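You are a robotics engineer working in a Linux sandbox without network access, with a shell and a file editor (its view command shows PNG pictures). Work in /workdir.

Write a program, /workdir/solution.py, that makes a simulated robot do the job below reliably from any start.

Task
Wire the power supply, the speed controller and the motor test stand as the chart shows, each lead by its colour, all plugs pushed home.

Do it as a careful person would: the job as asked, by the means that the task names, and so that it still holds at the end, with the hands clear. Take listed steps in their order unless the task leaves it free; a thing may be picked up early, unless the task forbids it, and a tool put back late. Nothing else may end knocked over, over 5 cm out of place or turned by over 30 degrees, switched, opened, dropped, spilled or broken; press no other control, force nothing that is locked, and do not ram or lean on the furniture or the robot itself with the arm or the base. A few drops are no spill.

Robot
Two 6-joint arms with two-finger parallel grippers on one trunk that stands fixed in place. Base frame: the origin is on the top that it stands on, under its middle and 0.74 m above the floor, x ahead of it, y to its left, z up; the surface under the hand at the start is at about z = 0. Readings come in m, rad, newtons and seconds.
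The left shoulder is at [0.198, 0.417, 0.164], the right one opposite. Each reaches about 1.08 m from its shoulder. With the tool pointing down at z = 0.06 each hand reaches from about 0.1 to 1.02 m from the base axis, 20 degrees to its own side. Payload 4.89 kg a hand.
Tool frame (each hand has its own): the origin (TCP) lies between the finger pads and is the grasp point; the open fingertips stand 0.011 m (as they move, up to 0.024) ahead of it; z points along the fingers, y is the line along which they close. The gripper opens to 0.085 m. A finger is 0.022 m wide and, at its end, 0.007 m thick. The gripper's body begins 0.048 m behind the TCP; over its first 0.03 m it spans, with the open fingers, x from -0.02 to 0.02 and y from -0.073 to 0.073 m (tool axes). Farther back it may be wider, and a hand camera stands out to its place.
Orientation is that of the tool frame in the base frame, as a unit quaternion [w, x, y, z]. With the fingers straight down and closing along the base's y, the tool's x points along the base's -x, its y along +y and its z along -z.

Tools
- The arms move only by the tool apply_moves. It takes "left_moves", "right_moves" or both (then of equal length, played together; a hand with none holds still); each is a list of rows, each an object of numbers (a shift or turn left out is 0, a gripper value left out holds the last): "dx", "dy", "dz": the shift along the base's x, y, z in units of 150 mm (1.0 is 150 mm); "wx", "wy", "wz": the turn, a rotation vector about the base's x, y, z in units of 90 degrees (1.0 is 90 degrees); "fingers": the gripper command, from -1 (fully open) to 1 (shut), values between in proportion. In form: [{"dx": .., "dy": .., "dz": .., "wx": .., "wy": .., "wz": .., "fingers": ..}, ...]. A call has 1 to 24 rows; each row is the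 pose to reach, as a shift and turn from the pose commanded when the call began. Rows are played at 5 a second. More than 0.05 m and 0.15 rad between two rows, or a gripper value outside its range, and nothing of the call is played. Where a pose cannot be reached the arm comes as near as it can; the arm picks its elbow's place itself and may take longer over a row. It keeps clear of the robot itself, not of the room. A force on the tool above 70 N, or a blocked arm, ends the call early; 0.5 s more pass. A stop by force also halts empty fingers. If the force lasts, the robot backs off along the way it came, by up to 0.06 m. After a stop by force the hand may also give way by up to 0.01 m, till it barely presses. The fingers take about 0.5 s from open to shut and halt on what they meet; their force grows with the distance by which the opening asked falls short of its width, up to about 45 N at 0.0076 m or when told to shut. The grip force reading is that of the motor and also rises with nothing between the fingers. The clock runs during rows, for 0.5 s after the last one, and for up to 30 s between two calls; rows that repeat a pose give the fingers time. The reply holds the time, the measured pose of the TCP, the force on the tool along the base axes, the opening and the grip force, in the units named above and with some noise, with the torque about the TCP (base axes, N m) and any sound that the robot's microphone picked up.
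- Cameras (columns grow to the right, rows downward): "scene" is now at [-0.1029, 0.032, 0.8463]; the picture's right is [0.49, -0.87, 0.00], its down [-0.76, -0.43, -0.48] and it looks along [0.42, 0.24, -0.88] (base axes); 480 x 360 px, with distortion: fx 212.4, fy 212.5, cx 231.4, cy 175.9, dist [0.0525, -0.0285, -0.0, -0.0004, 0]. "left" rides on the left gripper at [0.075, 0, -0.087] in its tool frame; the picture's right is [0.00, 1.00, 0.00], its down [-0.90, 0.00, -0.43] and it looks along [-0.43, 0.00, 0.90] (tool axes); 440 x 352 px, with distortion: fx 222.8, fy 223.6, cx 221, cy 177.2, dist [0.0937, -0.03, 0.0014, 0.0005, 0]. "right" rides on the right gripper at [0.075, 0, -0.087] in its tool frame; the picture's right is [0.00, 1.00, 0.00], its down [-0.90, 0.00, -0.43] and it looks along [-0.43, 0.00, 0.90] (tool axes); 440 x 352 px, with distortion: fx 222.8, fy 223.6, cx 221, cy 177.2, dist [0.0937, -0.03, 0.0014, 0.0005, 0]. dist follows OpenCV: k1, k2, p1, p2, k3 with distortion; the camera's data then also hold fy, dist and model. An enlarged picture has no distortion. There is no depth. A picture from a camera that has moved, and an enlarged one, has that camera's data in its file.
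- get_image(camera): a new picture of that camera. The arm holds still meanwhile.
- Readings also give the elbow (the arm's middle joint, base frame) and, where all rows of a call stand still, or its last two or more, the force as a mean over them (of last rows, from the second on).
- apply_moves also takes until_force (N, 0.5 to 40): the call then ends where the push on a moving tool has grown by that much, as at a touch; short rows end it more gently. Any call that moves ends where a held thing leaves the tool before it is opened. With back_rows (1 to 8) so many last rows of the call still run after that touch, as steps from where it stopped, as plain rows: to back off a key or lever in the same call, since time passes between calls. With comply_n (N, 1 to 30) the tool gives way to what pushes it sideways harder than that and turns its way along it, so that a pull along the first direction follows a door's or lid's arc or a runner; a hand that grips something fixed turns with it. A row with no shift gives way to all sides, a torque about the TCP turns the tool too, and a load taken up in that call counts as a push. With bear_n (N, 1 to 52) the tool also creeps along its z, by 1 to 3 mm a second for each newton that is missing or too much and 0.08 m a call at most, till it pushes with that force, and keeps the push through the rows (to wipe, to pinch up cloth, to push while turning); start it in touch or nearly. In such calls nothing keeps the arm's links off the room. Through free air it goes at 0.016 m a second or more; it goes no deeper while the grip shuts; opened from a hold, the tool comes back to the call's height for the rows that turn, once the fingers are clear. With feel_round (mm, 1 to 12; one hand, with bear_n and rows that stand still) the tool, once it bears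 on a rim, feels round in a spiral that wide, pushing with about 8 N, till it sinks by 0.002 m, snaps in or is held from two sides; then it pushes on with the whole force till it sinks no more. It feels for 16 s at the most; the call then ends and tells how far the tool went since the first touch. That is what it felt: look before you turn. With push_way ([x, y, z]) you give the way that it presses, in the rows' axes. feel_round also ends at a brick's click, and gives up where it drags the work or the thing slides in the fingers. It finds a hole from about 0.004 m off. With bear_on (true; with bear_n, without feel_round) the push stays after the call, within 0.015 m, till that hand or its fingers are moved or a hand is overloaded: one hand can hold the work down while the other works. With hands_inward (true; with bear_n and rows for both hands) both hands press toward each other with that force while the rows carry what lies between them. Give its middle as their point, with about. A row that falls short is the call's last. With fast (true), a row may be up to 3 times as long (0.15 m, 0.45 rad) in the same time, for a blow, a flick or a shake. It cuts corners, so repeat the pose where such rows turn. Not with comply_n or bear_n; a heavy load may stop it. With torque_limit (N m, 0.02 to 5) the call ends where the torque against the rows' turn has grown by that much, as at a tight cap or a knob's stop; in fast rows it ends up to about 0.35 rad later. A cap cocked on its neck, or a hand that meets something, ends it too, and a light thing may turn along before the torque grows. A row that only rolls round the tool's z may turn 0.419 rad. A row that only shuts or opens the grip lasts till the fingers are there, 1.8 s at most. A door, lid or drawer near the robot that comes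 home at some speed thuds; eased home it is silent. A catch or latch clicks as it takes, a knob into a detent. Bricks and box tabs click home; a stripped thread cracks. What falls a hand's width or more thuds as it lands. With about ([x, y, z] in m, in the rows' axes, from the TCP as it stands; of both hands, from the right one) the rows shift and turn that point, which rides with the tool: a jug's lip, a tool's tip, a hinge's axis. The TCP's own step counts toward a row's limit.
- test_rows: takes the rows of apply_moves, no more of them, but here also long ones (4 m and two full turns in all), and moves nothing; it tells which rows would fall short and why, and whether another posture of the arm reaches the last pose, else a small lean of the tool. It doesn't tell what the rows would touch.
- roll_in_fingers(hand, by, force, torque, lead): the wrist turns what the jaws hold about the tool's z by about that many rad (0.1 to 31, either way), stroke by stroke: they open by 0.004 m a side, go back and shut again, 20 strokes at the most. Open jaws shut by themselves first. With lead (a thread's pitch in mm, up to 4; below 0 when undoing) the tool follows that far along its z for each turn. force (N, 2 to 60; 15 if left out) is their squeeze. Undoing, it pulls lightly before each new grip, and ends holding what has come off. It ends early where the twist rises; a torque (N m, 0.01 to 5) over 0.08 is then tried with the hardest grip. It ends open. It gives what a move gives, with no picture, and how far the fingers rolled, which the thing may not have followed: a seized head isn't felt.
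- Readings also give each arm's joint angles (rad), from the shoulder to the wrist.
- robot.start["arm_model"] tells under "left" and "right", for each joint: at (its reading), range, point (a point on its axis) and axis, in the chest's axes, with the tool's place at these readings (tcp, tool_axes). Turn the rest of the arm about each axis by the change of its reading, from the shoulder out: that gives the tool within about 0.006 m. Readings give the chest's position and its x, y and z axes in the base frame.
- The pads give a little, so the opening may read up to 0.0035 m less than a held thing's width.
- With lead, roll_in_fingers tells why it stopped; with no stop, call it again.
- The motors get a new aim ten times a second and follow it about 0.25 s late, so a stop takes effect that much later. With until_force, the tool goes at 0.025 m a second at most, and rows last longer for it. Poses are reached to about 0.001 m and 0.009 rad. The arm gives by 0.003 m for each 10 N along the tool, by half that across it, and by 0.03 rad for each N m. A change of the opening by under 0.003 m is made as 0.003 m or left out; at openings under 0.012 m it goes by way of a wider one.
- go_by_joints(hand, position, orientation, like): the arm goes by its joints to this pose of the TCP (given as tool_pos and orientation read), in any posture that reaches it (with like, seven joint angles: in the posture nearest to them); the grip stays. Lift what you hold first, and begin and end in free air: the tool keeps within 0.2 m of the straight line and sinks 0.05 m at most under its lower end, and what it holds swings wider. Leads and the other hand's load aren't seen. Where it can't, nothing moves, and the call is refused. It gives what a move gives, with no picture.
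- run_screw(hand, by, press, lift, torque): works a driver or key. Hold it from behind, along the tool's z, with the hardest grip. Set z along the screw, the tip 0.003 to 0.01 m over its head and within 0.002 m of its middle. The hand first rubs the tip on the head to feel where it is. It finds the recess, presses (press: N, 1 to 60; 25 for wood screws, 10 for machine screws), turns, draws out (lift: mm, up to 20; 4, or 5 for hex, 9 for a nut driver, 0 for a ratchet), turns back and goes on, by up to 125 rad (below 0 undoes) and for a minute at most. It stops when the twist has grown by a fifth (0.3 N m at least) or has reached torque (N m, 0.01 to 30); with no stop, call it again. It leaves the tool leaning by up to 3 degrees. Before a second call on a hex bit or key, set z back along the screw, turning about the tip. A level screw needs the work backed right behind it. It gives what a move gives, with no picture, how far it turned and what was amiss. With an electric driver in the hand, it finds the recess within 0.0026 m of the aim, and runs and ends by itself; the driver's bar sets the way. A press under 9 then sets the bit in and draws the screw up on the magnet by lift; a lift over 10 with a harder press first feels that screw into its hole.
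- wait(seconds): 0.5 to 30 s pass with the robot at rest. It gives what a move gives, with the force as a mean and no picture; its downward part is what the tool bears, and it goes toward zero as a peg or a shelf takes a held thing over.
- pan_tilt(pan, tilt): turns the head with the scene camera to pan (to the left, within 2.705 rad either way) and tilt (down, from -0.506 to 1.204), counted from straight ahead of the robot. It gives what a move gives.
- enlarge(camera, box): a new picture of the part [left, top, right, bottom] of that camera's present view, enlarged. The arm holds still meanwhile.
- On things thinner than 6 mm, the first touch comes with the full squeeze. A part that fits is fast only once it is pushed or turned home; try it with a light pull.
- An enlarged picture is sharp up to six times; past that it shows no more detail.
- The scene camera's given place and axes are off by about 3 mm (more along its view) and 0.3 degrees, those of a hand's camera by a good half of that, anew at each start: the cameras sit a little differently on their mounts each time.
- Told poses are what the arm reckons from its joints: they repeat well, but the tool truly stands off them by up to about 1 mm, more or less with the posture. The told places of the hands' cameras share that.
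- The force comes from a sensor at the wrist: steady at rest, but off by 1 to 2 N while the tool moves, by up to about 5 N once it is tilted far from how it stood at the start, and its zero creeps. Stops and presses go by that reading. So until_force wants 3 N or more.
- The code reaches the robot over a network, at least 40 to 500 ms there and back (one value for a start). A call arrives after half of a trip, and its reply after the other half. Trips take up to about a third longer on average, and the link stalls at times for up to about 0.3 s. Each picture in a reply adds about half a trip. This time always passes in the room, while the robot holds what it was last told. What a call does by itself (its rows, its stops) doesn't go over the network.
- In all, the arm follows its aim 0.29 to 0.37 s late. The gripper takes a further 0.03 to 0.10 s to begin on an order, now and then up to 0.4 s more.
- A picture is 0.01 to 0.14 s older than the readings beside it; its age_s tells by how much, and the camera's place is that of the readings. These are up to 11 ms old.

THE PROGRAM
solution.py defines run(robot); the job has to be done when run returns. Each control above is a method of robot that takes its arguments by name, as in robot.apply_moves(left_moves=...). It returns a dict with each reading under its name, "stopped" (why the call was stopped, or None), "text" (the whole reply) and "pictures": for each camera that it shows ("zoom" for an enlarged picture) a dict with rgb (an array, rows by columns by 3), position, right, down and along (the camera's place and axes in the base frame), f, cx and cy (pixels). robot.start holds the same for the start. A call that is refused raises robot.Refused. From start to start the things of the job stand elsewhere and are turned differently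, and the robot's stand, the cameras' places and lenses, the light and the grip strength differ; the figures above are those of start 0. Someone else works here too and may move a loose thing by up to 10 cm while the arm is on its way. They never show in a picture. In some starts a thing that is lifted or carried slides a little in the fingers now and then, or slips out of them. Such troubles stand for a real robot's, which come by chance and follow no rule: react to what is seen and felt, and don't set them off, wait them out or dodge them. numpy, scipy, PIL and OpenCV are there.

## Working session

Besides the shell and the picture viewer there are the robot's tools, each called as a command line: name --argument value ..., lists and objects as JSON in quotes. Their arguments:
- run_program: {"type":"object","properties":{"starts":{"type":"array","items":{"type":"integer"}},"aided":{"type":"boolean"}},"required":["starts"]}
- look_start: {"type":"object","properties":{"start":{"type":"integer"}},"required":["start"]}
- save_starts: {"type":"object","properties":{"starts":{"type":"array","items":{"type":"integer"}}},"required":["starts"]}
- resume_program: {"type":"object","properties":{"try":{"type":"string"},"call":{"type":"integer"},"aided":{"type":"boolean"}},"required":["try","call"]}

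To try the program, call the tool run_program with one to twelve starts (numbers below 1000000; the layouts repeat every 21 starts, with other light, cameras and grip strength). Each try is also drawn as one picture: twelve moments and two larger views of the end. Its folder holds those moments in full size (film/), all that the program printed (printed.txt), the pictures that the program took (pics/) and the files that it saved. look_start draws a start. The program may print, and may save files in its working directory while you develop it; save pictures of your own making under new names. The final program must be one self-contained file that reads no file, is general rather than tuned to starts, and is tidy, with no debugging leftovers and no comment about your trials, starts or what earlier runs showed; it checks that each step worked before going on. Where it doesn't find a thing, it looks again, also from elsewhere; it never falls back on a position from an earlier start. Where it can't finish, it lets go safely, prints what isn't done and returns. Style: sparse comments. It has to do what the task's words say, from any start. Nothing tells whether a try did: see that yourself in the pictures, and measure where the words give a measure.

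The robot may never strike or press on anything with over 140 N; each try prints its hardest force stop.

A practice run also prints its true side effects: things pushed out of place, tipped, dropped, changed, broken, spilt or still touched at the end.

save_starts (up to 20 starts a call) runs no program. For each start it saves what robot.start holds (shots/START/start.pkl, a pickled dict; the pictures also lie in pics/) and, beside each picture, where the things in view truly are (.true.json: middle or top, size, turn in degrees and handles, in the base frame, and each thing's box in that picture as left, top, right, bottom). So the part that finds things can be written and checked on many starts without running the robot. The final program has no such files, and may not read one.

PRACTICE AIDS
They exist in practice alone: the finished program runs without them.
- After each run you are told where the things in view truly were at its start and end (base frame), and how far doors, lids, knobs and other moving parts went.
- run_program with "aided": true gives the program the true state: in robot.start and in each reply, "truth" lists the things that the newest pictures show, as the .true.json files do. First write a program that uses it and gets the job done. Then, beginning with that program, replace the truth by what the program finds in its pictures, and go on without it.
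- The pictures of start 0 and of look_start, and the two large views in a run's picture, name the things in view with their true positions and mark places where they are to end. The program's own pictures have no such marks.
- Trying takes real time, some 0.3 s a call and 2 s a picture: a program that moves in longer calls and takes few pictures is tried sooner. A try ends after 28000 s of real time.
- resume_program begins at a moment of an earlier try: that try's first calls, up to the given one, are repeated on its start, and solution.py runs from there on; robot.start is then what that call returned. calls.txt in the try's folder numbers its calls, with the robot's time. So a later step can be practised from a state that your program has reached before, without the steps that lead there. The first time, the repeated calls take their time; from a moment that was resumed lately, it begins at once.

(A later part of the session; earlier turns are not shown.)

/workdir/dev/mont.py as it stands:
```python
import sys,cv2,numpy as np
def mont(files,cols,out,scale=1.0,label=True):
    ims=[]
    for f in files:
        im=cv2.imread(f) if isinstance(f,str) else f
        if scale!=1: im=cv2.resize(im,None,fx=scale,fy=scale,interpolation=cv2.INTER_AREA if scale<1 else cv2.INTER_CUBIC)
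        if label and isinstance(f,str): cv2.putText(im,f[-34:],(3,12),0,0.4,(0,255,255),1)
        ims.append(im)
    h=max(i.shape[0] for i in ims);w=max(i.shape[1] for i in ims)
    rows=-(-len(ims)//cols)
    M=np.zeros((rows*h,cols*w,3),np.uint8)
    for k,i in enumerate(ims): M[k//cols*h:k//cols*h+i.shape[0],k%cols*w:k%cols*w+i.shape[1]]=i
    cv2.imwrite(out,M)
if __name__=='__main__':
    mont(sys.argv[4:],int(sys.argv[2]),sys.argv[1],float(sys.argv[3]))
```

```bash
cd /workdir/dev && cat parts/d_job.py; cat hook.py; cat x4.py; cat build.py
```

```text
# ---------------------------------------------------------------- the job

TAKE, SET = rad(45), rad(-45)
NARROW = .024
GRIP_AT = .0205
PIN_WAY = np.array([1, 0, 1]) / np.sqrt(2)
PIN_TIP = PAD_CORNER + .0055 * np.array([1, 0, -1]) / np.sqrt(2) + (GRIP_AT + PIN) * PIN_WAY
PIN_AXES = np.array([PIN_WAY, [0, 1, 0], np.array([1, 0, -1]) / np.sqrt(2)])
CORD_END = PIN_TIP - (PIN + BARREL + RELIEF) * PIN_WAY
LANES = np.arange(.09, .2, .01)
DANGLE = .36

Grasp = namedtuple('Grasp', 'cost plug pose opening')
Landing = namedtuple('Landing', 'cost socket bearing poses plug')


def over(grasp):
    return shifted(grasp, .11 * UP - .03 * toward(grasp[3]))


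class Job:
    def __init__(self, robot):
        self.robot = robot
        shoulder = np.add(robot.start['chest position'], robot.start['arm_model']['left']['point'][0])
        self.room = Room(shoulder)
        self.hand = Hand(robot, self.room)
        self.wiring = {}
        self.sockets = None
        self.seated = set()
        self.plugs, self.cords = {}, {}
        self.depth = 0
        self.expected = None

    # ---- finding things

    def raise_arms(self):
        """Lifts both hands and parks the right one high over its own shoulder."""
        def rows(side, goal, count):
            shift = (goal - np.array(self.hand.reply[side + '_tool_pos'])) / .15
            return [dict(zip(('dx', 'dy', 'dz'), map(float, shift * k / count))) for k in range(1, count + 1)]

        tops = {side: np.r_[self.hand.reply[side + '_tool_pos'][:2], .42] for side in ('left', 'right')}
        self.hand.call('apply_moves', **{side + '_moves': rows(side, top, 6) for side, top in tops.items()})
        self.hand.call('apply_moves', right_moves=rows('right', np.array([.3, -.29, .69]), 18))

    def look_from(self, eye, pitch, height=.2):
        self.hand.travel(pose_with(CAMERA, eye, np.pi, rad(pitch)), height, opening=OPEN, rest=2)

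    def find_units(self):
        for y in (.3, .1, .5, .2):
            self.look_from((.36, y, .52), 20, .4)
            row = find_row(self.hand.view(), y)
            if row is not None:
                self.room.row = row
                self.sockets = place(row, SOCKET_AT)
                self.update_room()
                return
        raise Setback('the controller and the motor stand are not to be seen')

    def study_chart(self):
        y = .27
        for other in (.1, .45, .2, .35, 0, .55):
            self.look_from((.29, y, .47), -25, .4)
            chart = find_chart(self.hand.view())
            if chart is not None and abs(chart[1] - y) < .09:
                wiring = read_chart(self.hand.zoom(place(chart, on_chart([(0, .17)]))[0], 1.2), chart)
                if wiring:
                    self.room.chart, self.wiring = chart, wiring
                    return
            y = other if chart is None or abs(chart[1] - y) < .02 else chart[1]
        raise Setback('the chart cannot be read')

    def find_sockets(self):
        rough = place(self.room.row, SOCKET_AT)
        for unit in map(list, UNITS):
            middle = rough[unit].mean(0)
            for x, y, z in ((.04, 0, .27), (.08, .05, .25), (.08, -.05, .3), (.13, 0, .25)):
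                self.look_from(middle + [x, y, z], 12)
                rings = find_rings(self.hand.zoom(middle, 1.9), rough[unit])
                if rings is not None:
                    self.sockets[unit] = rings
                    break
            else:
                raise Setback('the socket %s is not to be seen' % SOCKETS[unit[0]])
        slope, _ = np.polyfit(self.sockets[:, 1], self.sockets[:, 0], 1)
        middle = (self.sockets - place((0, 0, -slope), SOCKET_AT)).mean(0)
        self.room.row = np.array([middle[0], middle[1], -slope])
        self.update_room()

    def solids(self):
        """Boxes round the units and the seated plugs, in the row's frame."""
        boxes = [(np.array(low), np.array(high)) for _, low, high in HOUSINGS]
        tops = within(self.room.row, self.sockets)
        return boxes + [(tops[k] - [RADIUS, RADIUS, 0], tops[k] + [RADIUS, RADIUS, .04]) for k in self.seated]

    def update_room(self):
        beyond = [((-1, .49, 0), (1, 2, .08)), ((-1, -2, 0), (1, -.64, .08))]
        self.room.boxes = self.solids() + beyond

    def bench(self, view, low, high, cell):
        for lo, hi in self.solids():
            view.hide(place(self.room.row, grid(*zip(lo - .002, hi + .002)).reshape(-1, 3)))
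        edge = CHART_WIDTH / 2 + .004
        view.hide(place(self.room.chart, on_chart(grid([-edge, edge], [-.004, CHART_LENGTH + .01]).reshape(-1, 2))))
        return Bench(view, low, high, cell)

    def open_colours(self):
        return [colour for colour, ends in self.wiring.items() if not self.seated >= set(ends)]

    def anchor(self, colour):
        """The socket that holds one end of this lead, if any."""
        return next((k for k in self.wiring[colour] if k in self.seated), None)

    def survey(self, stations=(-.32, 0, .32), out=.115):
        """Looks along the bench for the leads."""
        plugs, cords = {c: [] for c in self.open_colours()}, {c: [] for c in INKS}
        eyes = place(self.room.row, np.array([(out, y, .4) for y in stations]))
        if abs(eyes[0, 1] - self.hand.pose[1]) > abs(eyes[-1, 1] - self.hand.pose[1]):
            eyes = eyes[::-1]
        for eye in eyes:
            self.look_from(eye, 5)
            view = self.hand.zoom(eye * [1, 1, 0] + [.015, 0, 0], 1.6)
            bench = self.bench(view, eye - [.2, .24, 0], eye + [.24, .24, 0], .001)
            for colour in plugs:
                plugs[colour] += [p._replace(score=p.score - abs(p.front[1] - eye[1])) for p in bench.plugs(colour)]
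            for colour in cords:
                cords[colour].append(bench.cord(colour))
        self.plugs = {colour: distinct(found) for colour, found in plugs.items()}
        self.cords = {colour: np.concatenate(found) for colour, found in cords.items()}

    # ---- planning

    def other_leads(self, colour):
        return np.concatenate([points for c, points in self.cords.items() if c != colour])

    def grasps(self, plug, others, skews=(0, -.2, .2, -.4, .4, -.6, .6)):
        """The ways to take a lying plug, best first."""
        spot = (plug.front - GRIP_AT * toward(plug.bearing)) * [1, 1, 0] + .0005 * UP
        near = np.abs(within((*spot[:2], plug.bearing), others))
        crowd = min(1, ((near[:, 0] < .014) & (near[:, 1] < .013)).sum() / 8)
        crowd += .3 * min(1, ((near[:, 0] < .03) & (near[:, 1] < .021)).sum() / 20)
        found = []
        for skew in skews:
            opening = NARROW + .016 * skew ** 2
            pose = self.room.unwound(pose_with(PAD_CORNER, spot, plug.bearing + skew, TAKE))
            gap = self.room.clearance(steps([over(pose), shifted(pose, .04 * UP), pose]), opening)
            if gap > .003 and self.room.clearance(over(pose)[None], OPEN) > .01:
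                found.append(Grasp(crowd + abs(skew) + .3 * ramp(gap, .012, .003), plug, pose, opening))
        return sorted(found, key=lambda g: g.cost)

    def seat_pose(self, socket, bearing, height):
        return self.room.unwound(pose_with(PIN_TIP, self.sockets[socket] + height * UP, bearing, SET))

    def before(self, socket, bearing):
        return shifted(self.seat_pose(socket, bearing, .035), .03 * toward(bearing))

    def approaches(self, socket):
        """Bearings from which the hand can seat a plug in this socket, best first."""
        found = []
        for turn in rad([0, 10, -10, 20, -20, 30, -30, 40, -40]):
            bearing = self.room.row[2] + turn
            seat = self.seat_pose(socket, bearing, -PIN)
            path = steps([self.before(socket, bearing), shifted(seat, .03 * UP), shifted(seat, .012 * UP)])
            away = steps([shifted(seat, .004 * UP), shifted(seat, .03 * toward(bearing) + .008 * UP)])
            turned = [[0, 0, 0, d, 0] for d in (-.04, .04)]
            gap = min(self.room.clearance(np.concatenate([path + d, away[::-1] + d]), NARROW) for d in turned)
            if gap > .004:
                found.append(bearing)
        return found

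    def lying(self, colour, lane, y, side):
        """A plug laid along the lane, and how awkward it would be to take it from about there."""
        plug = Plug(colour, place(self.room.row, np.array([lane, y, RADIUS])), self.room.row[2] + side * np.pi / 2, 0)
        off = within((*middle_of(plug)[:2], plug.bearing), self.other_leads(colour))
        cost = 1 - np.exp(-np.exp(-(off[:, 0] / .05) ** 2 - (off[:, 1] / .022) ** 2).sum() / 100)
        cost += .5 * ramp(within(self.room.chart, plug.front)[0], -.07, -.02) + .4 * ramp(lane, .12, .08)
        return plug, cost

    def landings(self, colour):
        """Ways to lay a hanging lead's free plug in the lane while the held one goes to a socket, best first."""
        ys = within(self.room.row, self.sockets)[:, 1]
        approaches = {k: self.approaches(k) for k in self.wiring[colour]}
        options = []
        for (first, second), side, lane in product((self.wiring[colour], self.wiring[colour][::-1]), (-1, 1), LANES):
            plug, cost = self.lying(colour, lane, ys[first] + .22 * side, side)
            take = self.room.unwound(pose_with(PAD_CORNER, plug.front, plug.bearing, TAKE))
            rolls = [abs(self.seat_pose(second, b, 0)[3] - take[3]) for b in approaches[second]]
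            if approaches[first] and min(rolls, default=9) < 2.5 and abs(ys[first] + .22 * side) < .34:
                options.append((cost + .25 * (side * (ys[second] - ys[first]) < 0), first, side, lane, plug))
        for cost, first, side, lane, plug in sorted(options, key=lambda o: o[0]):
            if all(self.grasps(plug._replace(bearing=plug.bearing + d), np.zeros((0, 3)), (0, -d)) for d in (-.3, .3)):
                for bearing, turn in product(approaches[first][:3], (0, .4, .8, 1.2, 1.6)):
                    poses = self.lay_down(first, bearing, side, lane, turn)
                    if np.ptp([p[3] for p in poses]) < 2 and self.room.clearance(steps(poses), .012) > .012:
                        yield Landing(cost, first, bearing, poses, plug)
                        break

    def lay_down(self, socket, bearing, side, lane, turn):
        """Poses that let the free plug touch down, trail it straight along the lane and end before the socket."""
        end = self.before(socket, bearing)
        y = within(self.room.row, self.sockets[socket])[1]
        poses = []
        for out, z, share, pitch in ((.35, DANGLE, 1, 0), (.32, .275, 1, 0), (.19, .235, 1, 0), (.07, .18, .4, SET / 2)):
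            heading = end[3] + share * turn * np.sign(np.pi - end[3])
            spot = place(self.room.row, np.array([lane, y + side * out, z])) + (.035 if pitch == 0 else .02) * toward(heading)
            poses.append(self.room.unwound(np.array([*spot, heading, pitch])))
        return poses + [end]

    def tether(self, anchor):
        """Tells whether a path keeps the held plug within the cord's length of a seated one."""
        def reach(path):
            ends = path[:, :3] + tool_axes(path) @ CORD_END
            return np.linalg.norm(ends - self.sockets[anchor] - (BARREL + RELIEF) * UP, axis=1).max()

        limit = max(CORD - .018, reach(self.hand.pose[None]) + .003)
        return lambda path: reach(path) < limit

    def arches(self, anchor, socket):
        """Ways for a lead's second plug that lift the slack over the units and drop it behind them."""
        start, fixed, goal = self.hand.pose, self.sockets[anchor], self.sockets[socket]
        span = np.linalg.norm((goal - fixed)[:2])
        bearings = sorted(self.approaches(socket), key=lambda b: abs(self.seat_pose(socket, b, 0)[3] - start[3]) > 2.5)
        for bearing, back, rise in product(bearings, (.08, .06, .04, .02, 0), (.15, .2, .26)):
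            hover = self.seat_pose(socket, bearing, .03)
            slack = np.sqrt(max((CORD - .035) ** 2 - span ** 2 - back ** 2, 0))
            top = fixed[2] + np.clip(slack - .016, .06, .16) - goal[2]
            lifted = np.r_[start[:2] + .2 * (fixed - start[:3])[:2], rise, start[3:]]
            high = shifted(self.seat_pose(socket, bearing, top), (0 if slack > .07 else .1) * (fixed - goal) * [1, 1, 0])
            behind = -back * toward(self.room.row[2])
            way = [lifted, shifted(high, .05 * toward(bearing)), shifted(high, behind)]
            yield way + [shifted(hover, behind + .02 * UP), hover] if back else way + [hover]

    def choose(self):
        """The lead to go on with, and the best way to take it."""
        def span(colour):
            return abs(np.diff(SOCKET_AT[list(self.wiring[colour]), 1])[0])

        colours = [c for c in self.open_colours() if self.anchor(c) is not None] or self.open_colours()
        options = []
        for colour in colours:
            a, b = self.wiring[colour]
            covered = sum(span(c) < span(colour) - .02 and any(a < k < b for k in self.wiring[c]) for c in colours)
            grasps = [g for plug in self.plugs[colour] for g in self.grasps(plug, self.other_leads(colour))[:1]]
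            best = min(grasps, key=lambda g: g.cost, default=None)
            options.append((min(best.cost, 1) if best else 1.1) + 1.2 * covered + .2 * (a not in UNITS[0]))
            options[-1] = (options[-1], colour, best)
        return min(options, key=lambda o: o[0])[1:]

    # ---- handling

    def look_close(self, plug):
        view = self.hand.zoom(middle_of(plug), 2.6)
        middle = middle_of(plug)
        return self.bench(view, middle - .08, middle + .08, .0005)

    def take(self, grasp):
        plug = grasp.plug
        for _ in range(3):
            self.hand.travel(over(grasp.pose), opening=OPEN, rest=2)
            bench = self.look_close(plug)
            found = sorted(bench.plugs(plug.colour), key=lambda p: np.linalg.norm(p.front - plug.front))
            if not found:
                raise Setback('the %s plug is no longer there' % plug.colour)
            others = np.concatenate([bench.cord(c)[::4] for c in INKS if c != plug.colour])
            options = self.grasps(found[0], others)
            if not options:
                raise Setback('no room to take the %s plug' % plug.colour)
            moved = np.linalg.norm(found[0].front - plug.front)
            grasp, plug = options[0], found[0]
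            if moved < .02:
                break
        above = shifted(grasp.pose, .035 * UP)
        self.hand.go([above], opening=grasp.opening, step=.03)
        self.hand.go([shifted(grasp.pose, .008 * UP), grasp.pose], step=.01)
        self.hand.grip(0)
        self.check_hold(plug.colour)
        self.hand.go([above], step=.015, rest=0)

    def check_hold(self, colour):
        if not .009 < self.hand.width < .014:
            raise Setback('the fingers do not hold the %s plug alone' % colour)

    def sight(self, socket, bearing):
        """With the pin over a socket: its tip in the tool frame, and the socket as this camera sees it."""
        hand = self.hand
        view = hand.zoom(hand.where(PIN_TIP), 4)
        tip, frame, fit = find_held(view, hand.where(PIN_TIP), PIN_AXES @ hand.axes.T)
        ring, clear = find_ring(view, self.sockets[socket], toward(bearing + np.pi / 2))
        log('      held', (frame * [1e3, 1e3, 57, 57]).round(1), round(fit, 2), 'ring', ((ring - self.sockets[socket]) * 1e3).round(1), round(clear, 2))
        if fit < .62:
            raise Setback('the plug sits badly in the fingers')
        return hand.axes.T @ (tip - hand.pose[:3]), ring

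    def seat(self, colour, socket):
        hand, bearing, depth = self.hand, self.hand.pose[3], self.depth
        for attempt in range(6):
            hand.go([self.seat_pose(socket, bearing, .014)], step=.015, rest=2)
            self.check_hold(colour)
            tip, ring = self.sight(socket, bearing)
            line = (tip - CAMERA) / np.linalg.norm(tip - CAMERA)
            tip = tip + depth * line

            def sunk():
                log('      tip', ((hand.where(tip) - ring) * 1e3).round(1), 'depth %.1f' % (depth * 1e3))
                return (ring - hand.where(tip))[2]

            hand.go([pose_with(tip, ring + .004 * UP, bearing, SET)], step=.005, rest=2)
            hand.press(8, 5)
            # On the rim, the height of the touch tells how far along the line of sight the tip really is.
            if sunk() < .003:
                depth += sunk() / (hand.axes @ line)[2]
                continue
            hand.sounds.clear()
            for force in (16, 21, 26, 31, 36):
                hand.press(force, 5)
                if 'snap' in hand.sounds:
                    break
            if 'snap' in hand.sounds:
                if sunk() < PIN - .001:
                    hand.press(16)
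                self.depth = (self.depth + depth) / 2 if self.seated else depth
                self.seated.add(socket)
                self.update_room()
                hand.play([.003 * UP] * 2)
                hand.grip(NARROW)
                hand.go([shifted(hand.pose, .03 * toward(bearing) + .008 * UP),
                         shifted(self.before(socket, bearing), .02 * toward(bearing))], step=.02, rest=0)
                return
        raise Setback('the %s plug does not go into %s' % (colour, SOCKETS[socket]))

    def step(self):
        if self.expected is not None:
            self.survey([within(self.room.row, self.expected.front)[1]])
        if self.expected is None or not self.plugs[self.expected.colour]:
            self.survey()
        self.expected = None
        colour, grasp = self.choose()
        report(self, colour, grasp)
        if grasp is None or grasp.cost > .9:
            return self.tidy(colour)
        anchor = self.anchor(colour)
        if anchor is None:
            landing = next(self.landings(colour), None)
            if landing is None:
                raise Setback('no room to lay the %s lead' % colour)
            log('LANDING', landing.cost, SOCKETS[landing.socket], np.degrees(landing.bearing), landing.plug.front, np.degrees(landing.plug.bearing))
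            self.take(grasp)
            self.hand.go_any(self.room.routes(self.hand.pose, landing.poses[0], DANGLE), step=.03, rest=3)
            self.check_hold(colour)
            self.hand.go(landing.poses[1:], step=.022, rest=0)
            self.seat(colour, landing.socket)
            self.expected = landing.plug
        else:
            socket = sum(self.wiring[colour]) - anchor
            self.take(grasp)
            self.hand.go_any(self.arches(anchor, socket), self.tether(anchor), step=.025, rest=0)
            self.seat(colour, socket)

    def tidy(self, colour):
        raise Setback('no plug of the %s lead can be taken' % colour)

# ======== dev hooks
import time, sys, pickle, traceback
np.set_printoptions(precision=4, suppress=True, linewidth=200)
LOG = open('log.txt', 'w')
def log(*a):
    print(*a, file=LOG, flush=True)
def brief(r):
    h = JOB.hand; p = h.pose
    extra = [l for l in r['text'].split('\n') if not l.startswith(('left_', 'right_', 'chest', 'clock', 'head', 'left joints', 'right joints', 'truth'))]
    return 't%.1f p%s %.0f/%.0f j6 %.2f F%s T%s w%.4f g%.0f %s %s' % (r['clock'], p[:3], np.degrees(p[3]), np.degrees(p[4]), r['left_joint angles'][6], np.round(r['left_wrist_force'], 1), np.round(r['left_wrist_torque'], 2), r['left_gripper_width'], r['left_grasp_force'], r['stopped'] or '', ' '.join(extra)[:200])
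NC = [0]
_call = Hand.call
def call(self, name, **kw):
    t = time.time(); r = _call(self, name, **kw); NC[0] += 1
    f = sys._getframe(1); names = []
    while f and len(names) < 2:
        if isinstance(f.f_locals.get('self'), Job) or f.f_code.co_name == 'run': names.append(f.f_code.co_name)
        f = f.f_back
    log('%3d %s %s %.0fs' % (NC[0], '<'.join(names), name if name != 'apply_moves' else 'mv%d' % len(kw.get('left_moves', [])), time.time() - t), brief(r) if name not in ('get_image', 'enlarge') else '')
    return r
Hand.call = call
_init = Job.__init__
def init(self, robot):
    global JOB
    st = robot.start
    if 'arm_model' not in st: st['arm_model'] = {'left': {'point': [[.06, .42, 0]]}}
    if 'left' not in (st.get('pictures') or {}): st['pictures'] = {'left': dict(rgb=np.zeros((352, 440, 3)), f=222.8, cx=221., cy=177.)}
    _init(self, robot); JOB = self
Job.__init__ = init
def scene(P=None, k=2.):
    pic = JOB.robot.start['pictures'].get('scene') or SCENE
    if P is None: P = JOB.hand.pose[:3] * [1, 1, .5]
    q = np.array([pic[a] for a in ('right', 'down', 'along')]) @ (np.array(P) - pic['position'])
    u = np.clip(pic['f'] * q[0] / q[2] + pic['cx'], 240 / k, 480 - 240 / k); v = np.clip(pic['f'] * q[1] / q[2] + pic['cy'], 180 / k, 360 - 180 / k)
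    JOB.robot.enlarge(camera='scene', box=[int(u - 240 / k), int(v - 180 / k), int(u + 240 / k), int(v + 180 / k)]); NC[0] += 1
    log('%3d scene' % NC[0])
def save(tag=''):
    j = JOB
    log('STATE%s' % tag, NC[0], repr(dict(row=j.room.row.round(5).tolist(), chart=j.room.chart.round(4).tolist(), wiring={c: tuple(map(int, e)) for c, e in j.wiring.items()}, sockets=j.sockets.round(5).tolist(), seated=sorted(map(int, j.seated)), depth=float(j.depth), opening=float(j.hand.opening))))
def restore(j, d):
    j.room.row = np.array(d['row']); j.room.chart = np.array(d['chart']); j.wiring = d['wiring']; j.sockets = np.array(d['sockets']); j.seated = set(d['seated']); j.depth = d.get('depth', 0); j.hand.opening = d['opening']; j.update_room()
def watch(eye=(.5, -.22, .42), at=(.28, .4, .05)):
    r = JOB.hand.reply; q = r['right_orientation']; R0 = Rotation.from_quat([*q[1:], q[0]]).as_matrix(); d = np.subtract(at, eye)
    pose = pose_with(CAMERA, np.array(eye), np.arctan2(d[1], d[0]), np.arctan2(np.hypot(*d[:2]), -d[2]) + rad(12))
    turn = Rotation.from_matrix(tool_axes(pose) @ R0.T).as_rotvec() / (np.pi / 2); sh = (pose[:3] - r['right_tool_pos']) / .15
    JOB.hand.call('apply_moves', right_moves=[dict(zip(('dx', 'dy', 'dz', 'wx', 'wy', 'wz'), map(float, np.r_[sh, turn] * k / 20))) for k in range(1, 21)])
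def side(P=None, k=2.5):
    r = JOB.hand.reply; q = r['right_orientation']; R0 = Rotation.from_quat([*q[1:], q[0]]).as_matrix()
    if P is None: P = JOB.hand.pose[:3] * [1, 1, .6]
    l = CAMERA_AXES @ (R0.T @ (np.array(P) - r['right_tool_pos']) - CAMERA)
    u = np.clip(222.8 * l[0] / l[2] + 221, 220 / k, 440 - 220 / k); v = np.clip(222.8 * l[1] / l[2] + 177, 176 / k, 352 - 176 / k)
    JOB.robot.enlarge(camera='right', box=[int(u - 220 / k), int(v - 176 / k), int(u + 220 / k), int(v + 176 / k)]); NC[0] += 1
    log('%3d side' % NC[0])
def report(j, colour, grasp):
    for c, P in j.plugs.items():
        for p in P: log('     ', c, p.front[:2], round(np.degrees(p.bearing)), round(p.score, 2), [round(float(g.cost), 2) for g in j.grasps(p, j.other_leads(c))[:2]])
    log('CHOSE', colour, grasp and (round(float(grasp.cost), 2), grasp.plug.front[:2], round(np.degrees(grasp.pose[3] - grasp.plug.bearing) % 360)))
def run(robot):
    j=Job(robot);h=j.hand
    j.raise_arms();j.find_units();j.study_chart();j.find_sockets()
    try:
        while j.open_colours():
            save();j.step()
    except Setback as e:
        log('SETBACK',e);print(e);scene()
    else:
        j.survey(out=.04)
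import sys,glob,pickle
src=''.join(open(f).read() for f in sorted(glob.glob('/workdir/dev/parts/*.py')))
for f in sys.argv[1:]:src+=open('/workdir/dev/'+f).read()
compile(src,'s','exec');open('/workdir/solution.py','w').write(src.rstrip()+'\n');print(len(src.split('\n')),'lines')
```

```bash
cd /workdir && ls . runs runs/013_start10 runs/013_start10/pics && cat runs/013_start10/log.txt | cut -c1-220 && cat dev/off.py dev/t_plan.py dev/mkcache.py dev/t_mount.py dev/t_cords.py
```

```text
.:
dev
pics
runs
shots
solution.py
start0

runs:
002_start1
004_start1
005_start1
006_start1
007_start1
008_start0
008_start10
008_start11
008_start12
008_start14
008_start19
008_start2
008_start3
008_start4
008_start5
008_start7
008_start8
009_start0
009_start3
009_start7
009_start8
010_start3
011_start3
012_start3
013_start0
013_start10
013_start4
013_start7
014_start4

runs/013_start10:
calls.txt
film
film.png
log.txt
pics
printed.txt
solution.py

runs/013_start10/pics:
000_left.json
000_left.png
000_right.json
000_right.png
000_scene.json
000_scene.png
005_left.json
005_left.png
008_left.json
008_left.png
009_zoom.json
009_zoom.png
011_zoom.json
011_zoom.png
014_zoom.json
014_zoom.png
016_zoom.json
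016_zoom.png
019_zoom.json
019_zoom.png
021_zoom.json
021_zoom.png
024_zoom.json
024_zoom.png
027_zoom.json
027_zoom.png
041_zoom.json
041_zoom.png
055_zoom.json
055_zoom.png
056_zoom.json
056_zoom.png
  1 raise_arms<run mv6 5s t1.9 p[0.4624 0.5042 0.4201] 180/0 j6 -0.54 F[-0.8 -0.1 -0.5] T[ 0.   -0.1  -0.01] w0.0852 g0  
  2 raise_arms<run mv0 10s t6.3 p[0.4624 0.5042 0.4196] 180/0 j6 -0.54 F[-0.6  0.3 -0.7] T[-0.05 -0.08  0.  ] w0.0852 g0  
  3 look_from<find_units mv8 5s t8.8 p[0.4004 0.3    0.4129] 180/20 j6 -0.03 F[ 0.   1.2 -0.6] T[-0.16  0.01  0.07] w0.0852 g0  
  4 find_units<run get_image 1s 
  5 look_from<study_chart mv8 5s t11.6 p[0.3944 0.2699 0.4229] 180/-25 j6 0.06 F[ 1.2 -0.3  0.4] T[0.02 0.19 0.01] w0.0852 g0  
  6 study_chart<run get_image 2s 
  7 study_chart<run enlarge 1s 
  8 look_from<find_sockets mv11 7s t15.3 p[0.3202 0.5561 0.2293] 180/12 j6 -0.81 F[-0.1  0.1 -0.1] T[-0.01 -0.01  0.01] w0.0852 g0  
  9 find_sockets<run enlarge 1s 
 10 look_from<find_sockets mv9 6s t18.2 p[0.3187 0.2882 0.2039] 180/12 j6 -0.01 F[ 0.   0.8 -0.4] T[-0.12  0.01  0.02] w0.0852 g0  
 11 find_sockets<run enlarge 1s 
 12 look_from<find_sockets mv9 5s t21.1 p[0.3193 0.0157 0.2046] 180/12 j6 0.65 F[-0.3  0.9 -0.3] T[-0.13 -0.04  0.03] w0.0852 g0  
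 13 find_sockets<run enlarge 1s 
STATE 13 {'row': [0.22325, 0.29028, -0.00025], 'chart': [0.4993, 0.3014, 0.1422], 'wiring': {'black': (1, 3), 'red': (0, 2), 'blue': (5, 7), 'white': (6, 9), 'yellow': (4, 8)}, 'sockets': [[0.22322, 0.58022, 0.06], [0.22
 14 look_from<survey mv6 4s t23.4 p[ 0.406  -0.0296  0.307 ] 180/5 j6 0.65 F[-0.7  0.7 -0.8] T[-0.1 -0.1  0. ] w0.0852 g0  
 15 survey<step enlarge 1s 
 16 look_from<survey mv10 6s t26.8 p[0.405  0.2907 0.3061] 180/5 j6 -0.01 F[-0.4 -0.3 -0.1] T[ 0.04 -0.08  0.01] w0.0852 g0  
 17 survey<step enlarge 1s 
 18 look_from<survey mv10 6s t30.3 p[0.4055 0.6094 0.3077] 180/5 j6 -0.81 F[-0.3 -0.3 -0.1] T[ 0.04 -0.06  0.  ] w0.0852 g0  
 19 survey<step enlarge 1s 
      black [0.4683 0.6352] 75 1.49 [0.35, 0.4]
      black [0.3221 0.3043] 252 1.47 [0.04, 0.24]
      red [ 0.4692 -0.1509] 277 1.63 [0.0, 0.2]
      red [0.4261 0.2165] 96 1.46 [1.3, 1.5]
      blue [0.4426 0.4612] 88 1.45 [0.15, 0.29]
      blue [0.4223 0.0912] 267 1.42 [0.3, 0.5]
      white [0.3636 0.3044] 282 1.49 [0.14, 0.34]
      white [0.3481 0.669 ] 78 1.42 [0.28, 0.4]
      yellow [0.3143 0.2402] 91 1.68 [0.3, 0.4]
      yellow [ 0.3215 -0.1288] 272 1.65 [0.85]
CHOSE red (0.0, array([ 0.4692, -0.1509]), 360)
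LANDING 0.07068185883558786 supply + -0.014324925540015224 [0.4033 0.3602 0.006 ] -90.01432492554001
 20 take<step mv21 13s t36.4 p[ 0.4621 -0.0919  0.1349] 277/45 j6 2.32 F[ 1.1 -0.2 -0.1] T[-0.02  0.11 -0.08] w0.0852 g0  
 21 look_close<take enlarge 1s 
 22 take<step mv4 4s t38.4 p[ 0.4656 -0.1221  0.0596] 276/45 j6 2.37 F[ 1.6 -0.4  0.6] T[ 0.07  0.16 -0.12] w0.0244 g0  
 23 take<step mv5 4s t40.2 p[ 0.4661 -0.1231  0.0243] 276/45 j6 2.35 F[ 1.5 -0.9  0.9] T[ 0.14  0.14 -0.11] w0.0244 g0  
 24 take<step mv3 5s t41.8 p[ 0.466  -0.1231  0.0247] 276/45 j6 2.35 F[ 0.5 -1.   1.8] T[ 0.04  0.11 -0.09] w0.0120 g36  
 25 take<step mv3 8s t43.2 p[ 0.4659 -0.1226  0.0601] 276/45 j6 2.37 F[ 1.5 -0.6 -0.9] T[-0.05  0.13 -0.13] w0.0120 g36  
 26 step<run mv15 21s t47.1 p[ 0.4233 -0.0948  0.3599] 281/41 j6 2.45 F[ 1.  -1.1 -0.2] T[ 0.08  0.1  -0.06] w0.0120 g36  
 27 step<run mv15 18s t50.9 p[0.4358 0.2162 0.3598] 337/0 j6 2.92 F[-0.6 -0.5 -0.6] T[ 0.06 -0.1   0.  ] w0.0120 g36  
 28 step<run mv14 17s t54.6 p[0.4316 0.4143 0.2196] 341/-7 j6 2.51 F[-0.4 -0.1 -0.1] T[ 0.02 -0.08  0.  ] w0.0120 g36  
 29 step<run mv13 24s t58.0 p[0.2722 0.5795 0.1405] 360/-45 j6 2.59 F[ 0.2  0.3 -1.1] T[-0.03  0.08  0.06] w0.0120 g36  
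 30 seat<step mv5 10s t59.8 p[0.2425 0.5805 0.1186] 360/-45 j6 2.53 F[ 0.3  0.7 -1.1] T[-0.07  0.09  0.1 ] w0.0120 g36  
 31 sight<seat enlarge 2s 
      held [-3.3  1.8 -1.9  0. ] 0.89 ring [ 0.  -2.   0.1] 0.71
 32 seat<step mv5 8s t62.2 p[0.2418 0.5802 0.1066] 360/-45 j6 2.53 F[-0.2  0.9 -0.8] T[-0.09  0.01  0.11] w0.0120 g36  
 33 seat<step mv5 7s t64.1 p[0.2423 0.5803 0.0984] 360/-45 j6 2.53 F[0.4 1.  1.3] T[-0.04  0.04  0.06] w0.0120 g35  
      tip [ 0.2  0.2 -3.7] depth 0.0
 34 seat<step mv5 10s t65.9 p[0.2428 0.5801 0.0932] 360/-46 j6 2.54 F[ 1.6  0.  11.7] T[-0.06  0.33  0.06] w0.0120 g36  
 35 seat<step mv5 15s t67.7 p[0.2436 0.5802 0.0878] 360/-45 j6 2.54 F[ 3.   0.1 12.5] T[-0.06  0.27  0.07] w0.0115 g36  
 36 seat<step mv5 8s t69.5 p[0.2436 0.5804 0.0848] 360/-46 j6 2.54 F[ 0.8 -1.3 23. ] T[-0.07  0.46  0.12] w0.0115 g36  heard: snap
      tip [  0.9   0.3 -17. ] depth 0.0
 37 seat<step mv2 5s t70.7 p[0.2434 0.5804 0.0849] 360/-45 j6 2.54 F[ 2.8  0.2 12.7] T[-0.05  0.29  0.09] w0.0115 g36  
 38 seat<step mv3 5s t72.8 p[0.2435 0.5803 0.0849] 360/-45 j6 2.54 F[-0.5  0.7 -1. ] T[-0.07  0.02  0.09] w0.0236 g0  
 39 seat<step mv5 4s t74.6 p[0.2905 0.58   0.1365] 360/-45 j6 2.61 F[-0.3  0.5 -1.9] T[-0.07  0.12  0.04] w0.0236 g0  
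STATE 39 {'row': [0.22325, 0.29028, -0.00025], 'chart': [0.4993, 0.3014, 0.1422], 'wiring': {'black': (1, 3), 'red': (0, 2), 'blue': (5, 7), 'white': (6, 9), 'yellow': (4, 8)}, 'sockets': [[0.22322, 0.58022, 0.06], [0.22
 40 look_from<survey mv15 10s t78.4 p[0.3498 0.4654 0.2258] 267/-19 j6 1.12 F[-0.4 -0.2 -0.9] T[ 0.08 -0.04 -0.03] w0.0852 g0  
 41 look_from<survey mv14 7s t82.0 p[0.4052 0.3603 0.3062] 180/5 j6 -0.21 F[-0.6  0.3 -0.6] T[-0.05 -0.09  0.  ] w0.0852 g0  
 42 survey<step enlarge 1s 
      black [0.3012 0.305 ] 238 1.16 [0.18, 0.38]
      red [0.3434 0.3389] 311 1.69 []
      blue [0.4426 0.4605] 88 1.42 [0.33, 0.51]
      white [0.3634 0.3036] 282 1.54 [0.3, 0.5]
      yellow [0.3146 0.2402] 88 1.5 [0.38, 0.4]
CHOSE red None
SETBACK no plug of the red lead can be taken
 43 scene
import json,cv2,glob,numpy as np
def picture(f):
    d=json.load(open(f[:-4]+'.json'));d['rgb']=cv2.imread(f)[...,::-1];return d
def load(*names):
    g={'DBG':[],'log':print}
    for n in names:
        exec(compile(open(f'/workdir/dev/parts/{n}.py').read(),n,'exec'),g)
    return g
import pickle,re,ast
class Fake:
    def __init__(s,k=0):s.start=pickle.load(open(f'/workdir/shots/{k}/start.pkl','rb'))
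def state(D,n=0):
    L=[l for l in open(D+'/log.txt') if l.startswith('STATE')][n];return ast.literal_eval(L[L.index('{'):])
def job(g,D,n=0):
    j=g['Job'](Fake());d=state(D,n)
    j.room.row=np.array(d['row']);j.room.chart=np.array(d['chart']);j.wiring=d['wiring'];j.sockets=np.array(d['sockets']);j.seated=set(d['seated']);j.update_room();return j
ALL=('a_head','b_view','c_arm','d_job')
np.set_printoptions(precision=4,suppress=True,linewidth=200)
from off import *
import time,sys
g=load(*ALL);globals().update(g)
W={'black': (1, 3), 'red': (0, 2), 'blue': (5, 7), 'white': (6, 9), 'yellow': (4, 8)}
def at(j,pose):
    q=Rotation.from_matrix(tool_axes(pose)).as_quat();j.hand.reply={**j.hand.reply,'left_tool_pos':list(pose[:3]),'left_orientation':[q[3],*q[:3]]}
for k,d in pickle.load(open('cache.pkl','rb')).items():
    if len(sys.argv)>1 and str(k) not in sys.argv[1:]:continue
    j=Job(Fake());j.room.row=d['row'];j.room.chart=d['chart'];j.sockets=place(d['row'],SOCKET_AT);j.wiring=W;j.update_room()
    j.plugs={c:[Plug(*p) for p in P] for c,P in d['plugs'].items()};j.cords=dict(d['cords'])
    print('== start',k,'row',d['row'][1].round(2),'chart',d['chart'].round(2))
    while j.open_colours():
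        t=time.time();c,gr=j.choose();s='%-6s grasp %s'%(c,'NONE' if gr is None else '%.2f'%gr.cost)
        L=next(j.landings(c),None)
        if L is None:print(s,'NO LANDING');j.seated|=set(W[c]);continue
        if gr:
            r=j.room.first_clear(shifted(gr.pose,.035*UP),j.room.routes(shifted(gr.pose,.035*UP),L.poses[0],DANGLE),.012);s+=' lift %s'%(r is not None)
        s+=' | %-12s b%4.0f land %.2f %s %4.0f turn %4.0f'%(SOCKETS[L.socket],np.degrees(L.bearing),L.cost,(L.plug.front-[*d['row'][:2],0])[:2].round(2),np.degrees(L.plug.bearing),np.degrees(L.poses[0][3]))
        j.seated.add(L.socket);j.update_room();G=j.grasps(L.plug,j.other_leads(c));s2=sum(W[c])-L.socket
        at(j,shifted(G[0].pose,.035*UP));r=j.room.first_clear(j.hand.pose,j.arches(L.socket,s2),.012,j.tether(L.socket))
        s+=' | 2nd %.2f '%G[0].cost+('NO WAY' if r is None else 'b%4.0f back %.2f z %.2f %.2f'%(np.degrees(r[-1][3]),r[-1][0]-r[2][0],r[0][2],r[2][2]))
        j.seated.add(s2);j.update_room();j.cords[c]=np.zeros((0,3));print(s,'%.1fs'%(time.time()-t))
from off import *
g=load(*ALL);globals().update(g)
out={}
for D in sorted(glob.glob('../runs/008_*')):
    k=int(D.split('start')[1])
    F=sorted(glob.glob(D+'/pics/*.png'))[3:];V=[View(picture(f)) for f in F]
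    j=Job(Fake());row=find_row(V[0],.3);ch=find_chart(V[1]);row[0]=.225;row[2]=0
    j.room.row=row;j.room.chart=ch;j.sockets=place(row,SOCKET_AT);j.update_room()
    P={c:[] for c in INKS};C={c:[] for c in INKS};done=[]
    for v in V:
        if not 500<v.focal[0]<600:continue
        b=j.bench(v,(.18,row[1]-.55),(.53,row[1]+.55),.001)
        for c in INKS:P[c]+=b.plugs(c);C[c].append(b.cord(c))
    out[k]=dict(row=row,chart=ch,plugs={c:[tuple(p) for p in distinct(P[c])] for c in P},cords={c:np.unique(np.concatenate(C[c]).round(4),axis=0) for c in C})
pickle.dump(out,open('cache.pkl','wb'))
from off import *
g=load(*ALL);globals().update(g)
def mount(k,ps=()):
    s=pickle.load(open(f'../shots/{k}/start.pkl','rb'));p=dict(s['pictures']['left']);w,x,y,z=s['left_orientation'];R=Rotation.from_quat([x,y,z,w]).as_matrix()
    if ps:p['rgb']=np.mean([picture(q)['rgb'] for q in ps],0)
    told=np.array(p['position']);p['position']=s['left_tool_pos']+R@CAMERA
    return find_mount(View(p),np.array(s['left_tool_pos']),R),told-p['position']
if __name__=='__main__':
  A=np.array([np.concatenate(mount(k)) for k in range(40)])*1e3;print(A.mean(0),np.median(A,0),A.std(0),np.corrcoef(A.T).round(1))
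  CA=CAMERA_AXES/np.linalg.norm(CAMERA_AXES,axis=1)[:,None]
  for D,n,c,T in [('011_start3','028','yellow',(.298,.311)),('013_start0','029','red',(.386,.062)),('013_start10','027','red',(.469,-.139)),('013_start7','026','red',(.376,-.191)),('010_start3','027','red',(.448,-.054)),('013_start4','027','black',(.327,.453))]:
    k=int(D.split('start')[1]);m,e=mount(k,sorted(glob.glob('../runs/'+D+'/pics/*_left.png'))[:3]);p=picture(f'../runs/{D}/pics/{n}_zoom.png');out=[]
    for cal in (0,1):
        v=View(p)
        if cal:v.eye=v.eye-e+v.axes.T@CA@(m-np.median(A,0)[:3]/1e3)
        b=Bench(v,np.array(T)-.08,np.array(T)+.08,.0005);P=b.plugs(c)[0];u=toward(P.bearing);w=toward(P.bearing+np.pi/2)
        tip,fr,sc=find_held(v,P.front+PIN*u,np.array([u,-w,UP]))
        out.append('det %5.1f %5.1f  fit %5.1f %5.1f (%.2f, %s)'%((P.front[:2]-T)@u[:2]*1e3-10,(P.front[:2]-T)@w[:2]*1e3,(tip[:2]-T)@u[:2]*1e3-26,(tip[:2]-T)@w[:2]*1e3,sc,np.degrees(fr[2:]).round()))
    print(D,(m*1e3).round(1),' | '.join(out))
from off import *
from mont import mont
g=load(*ALL);globals().update(g)
C=dict(red=(0,0,255),black=(0,0,0),yellow=(0,200,230),blue=(255,80,0),white=(255,255,255));ims=[]
for k,d in pickle.load(open('cache.pkl','rb')).items():
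    M=np.full((360,1100,3),140,np.uint8)
    for c,P in d['cords'].items():
        for p in P:cv2.circle(M,(int((p[1]-d['row'][1]+.55)*1e3),int((p[0]-.18)*1e3)),1,C[c],-1)
    cv2.putText(M,str(k),(5,20),0,.7,(0,0,0),2);ims.append(M)
mont(ims,2,'/tmp/m.png',.8)
```

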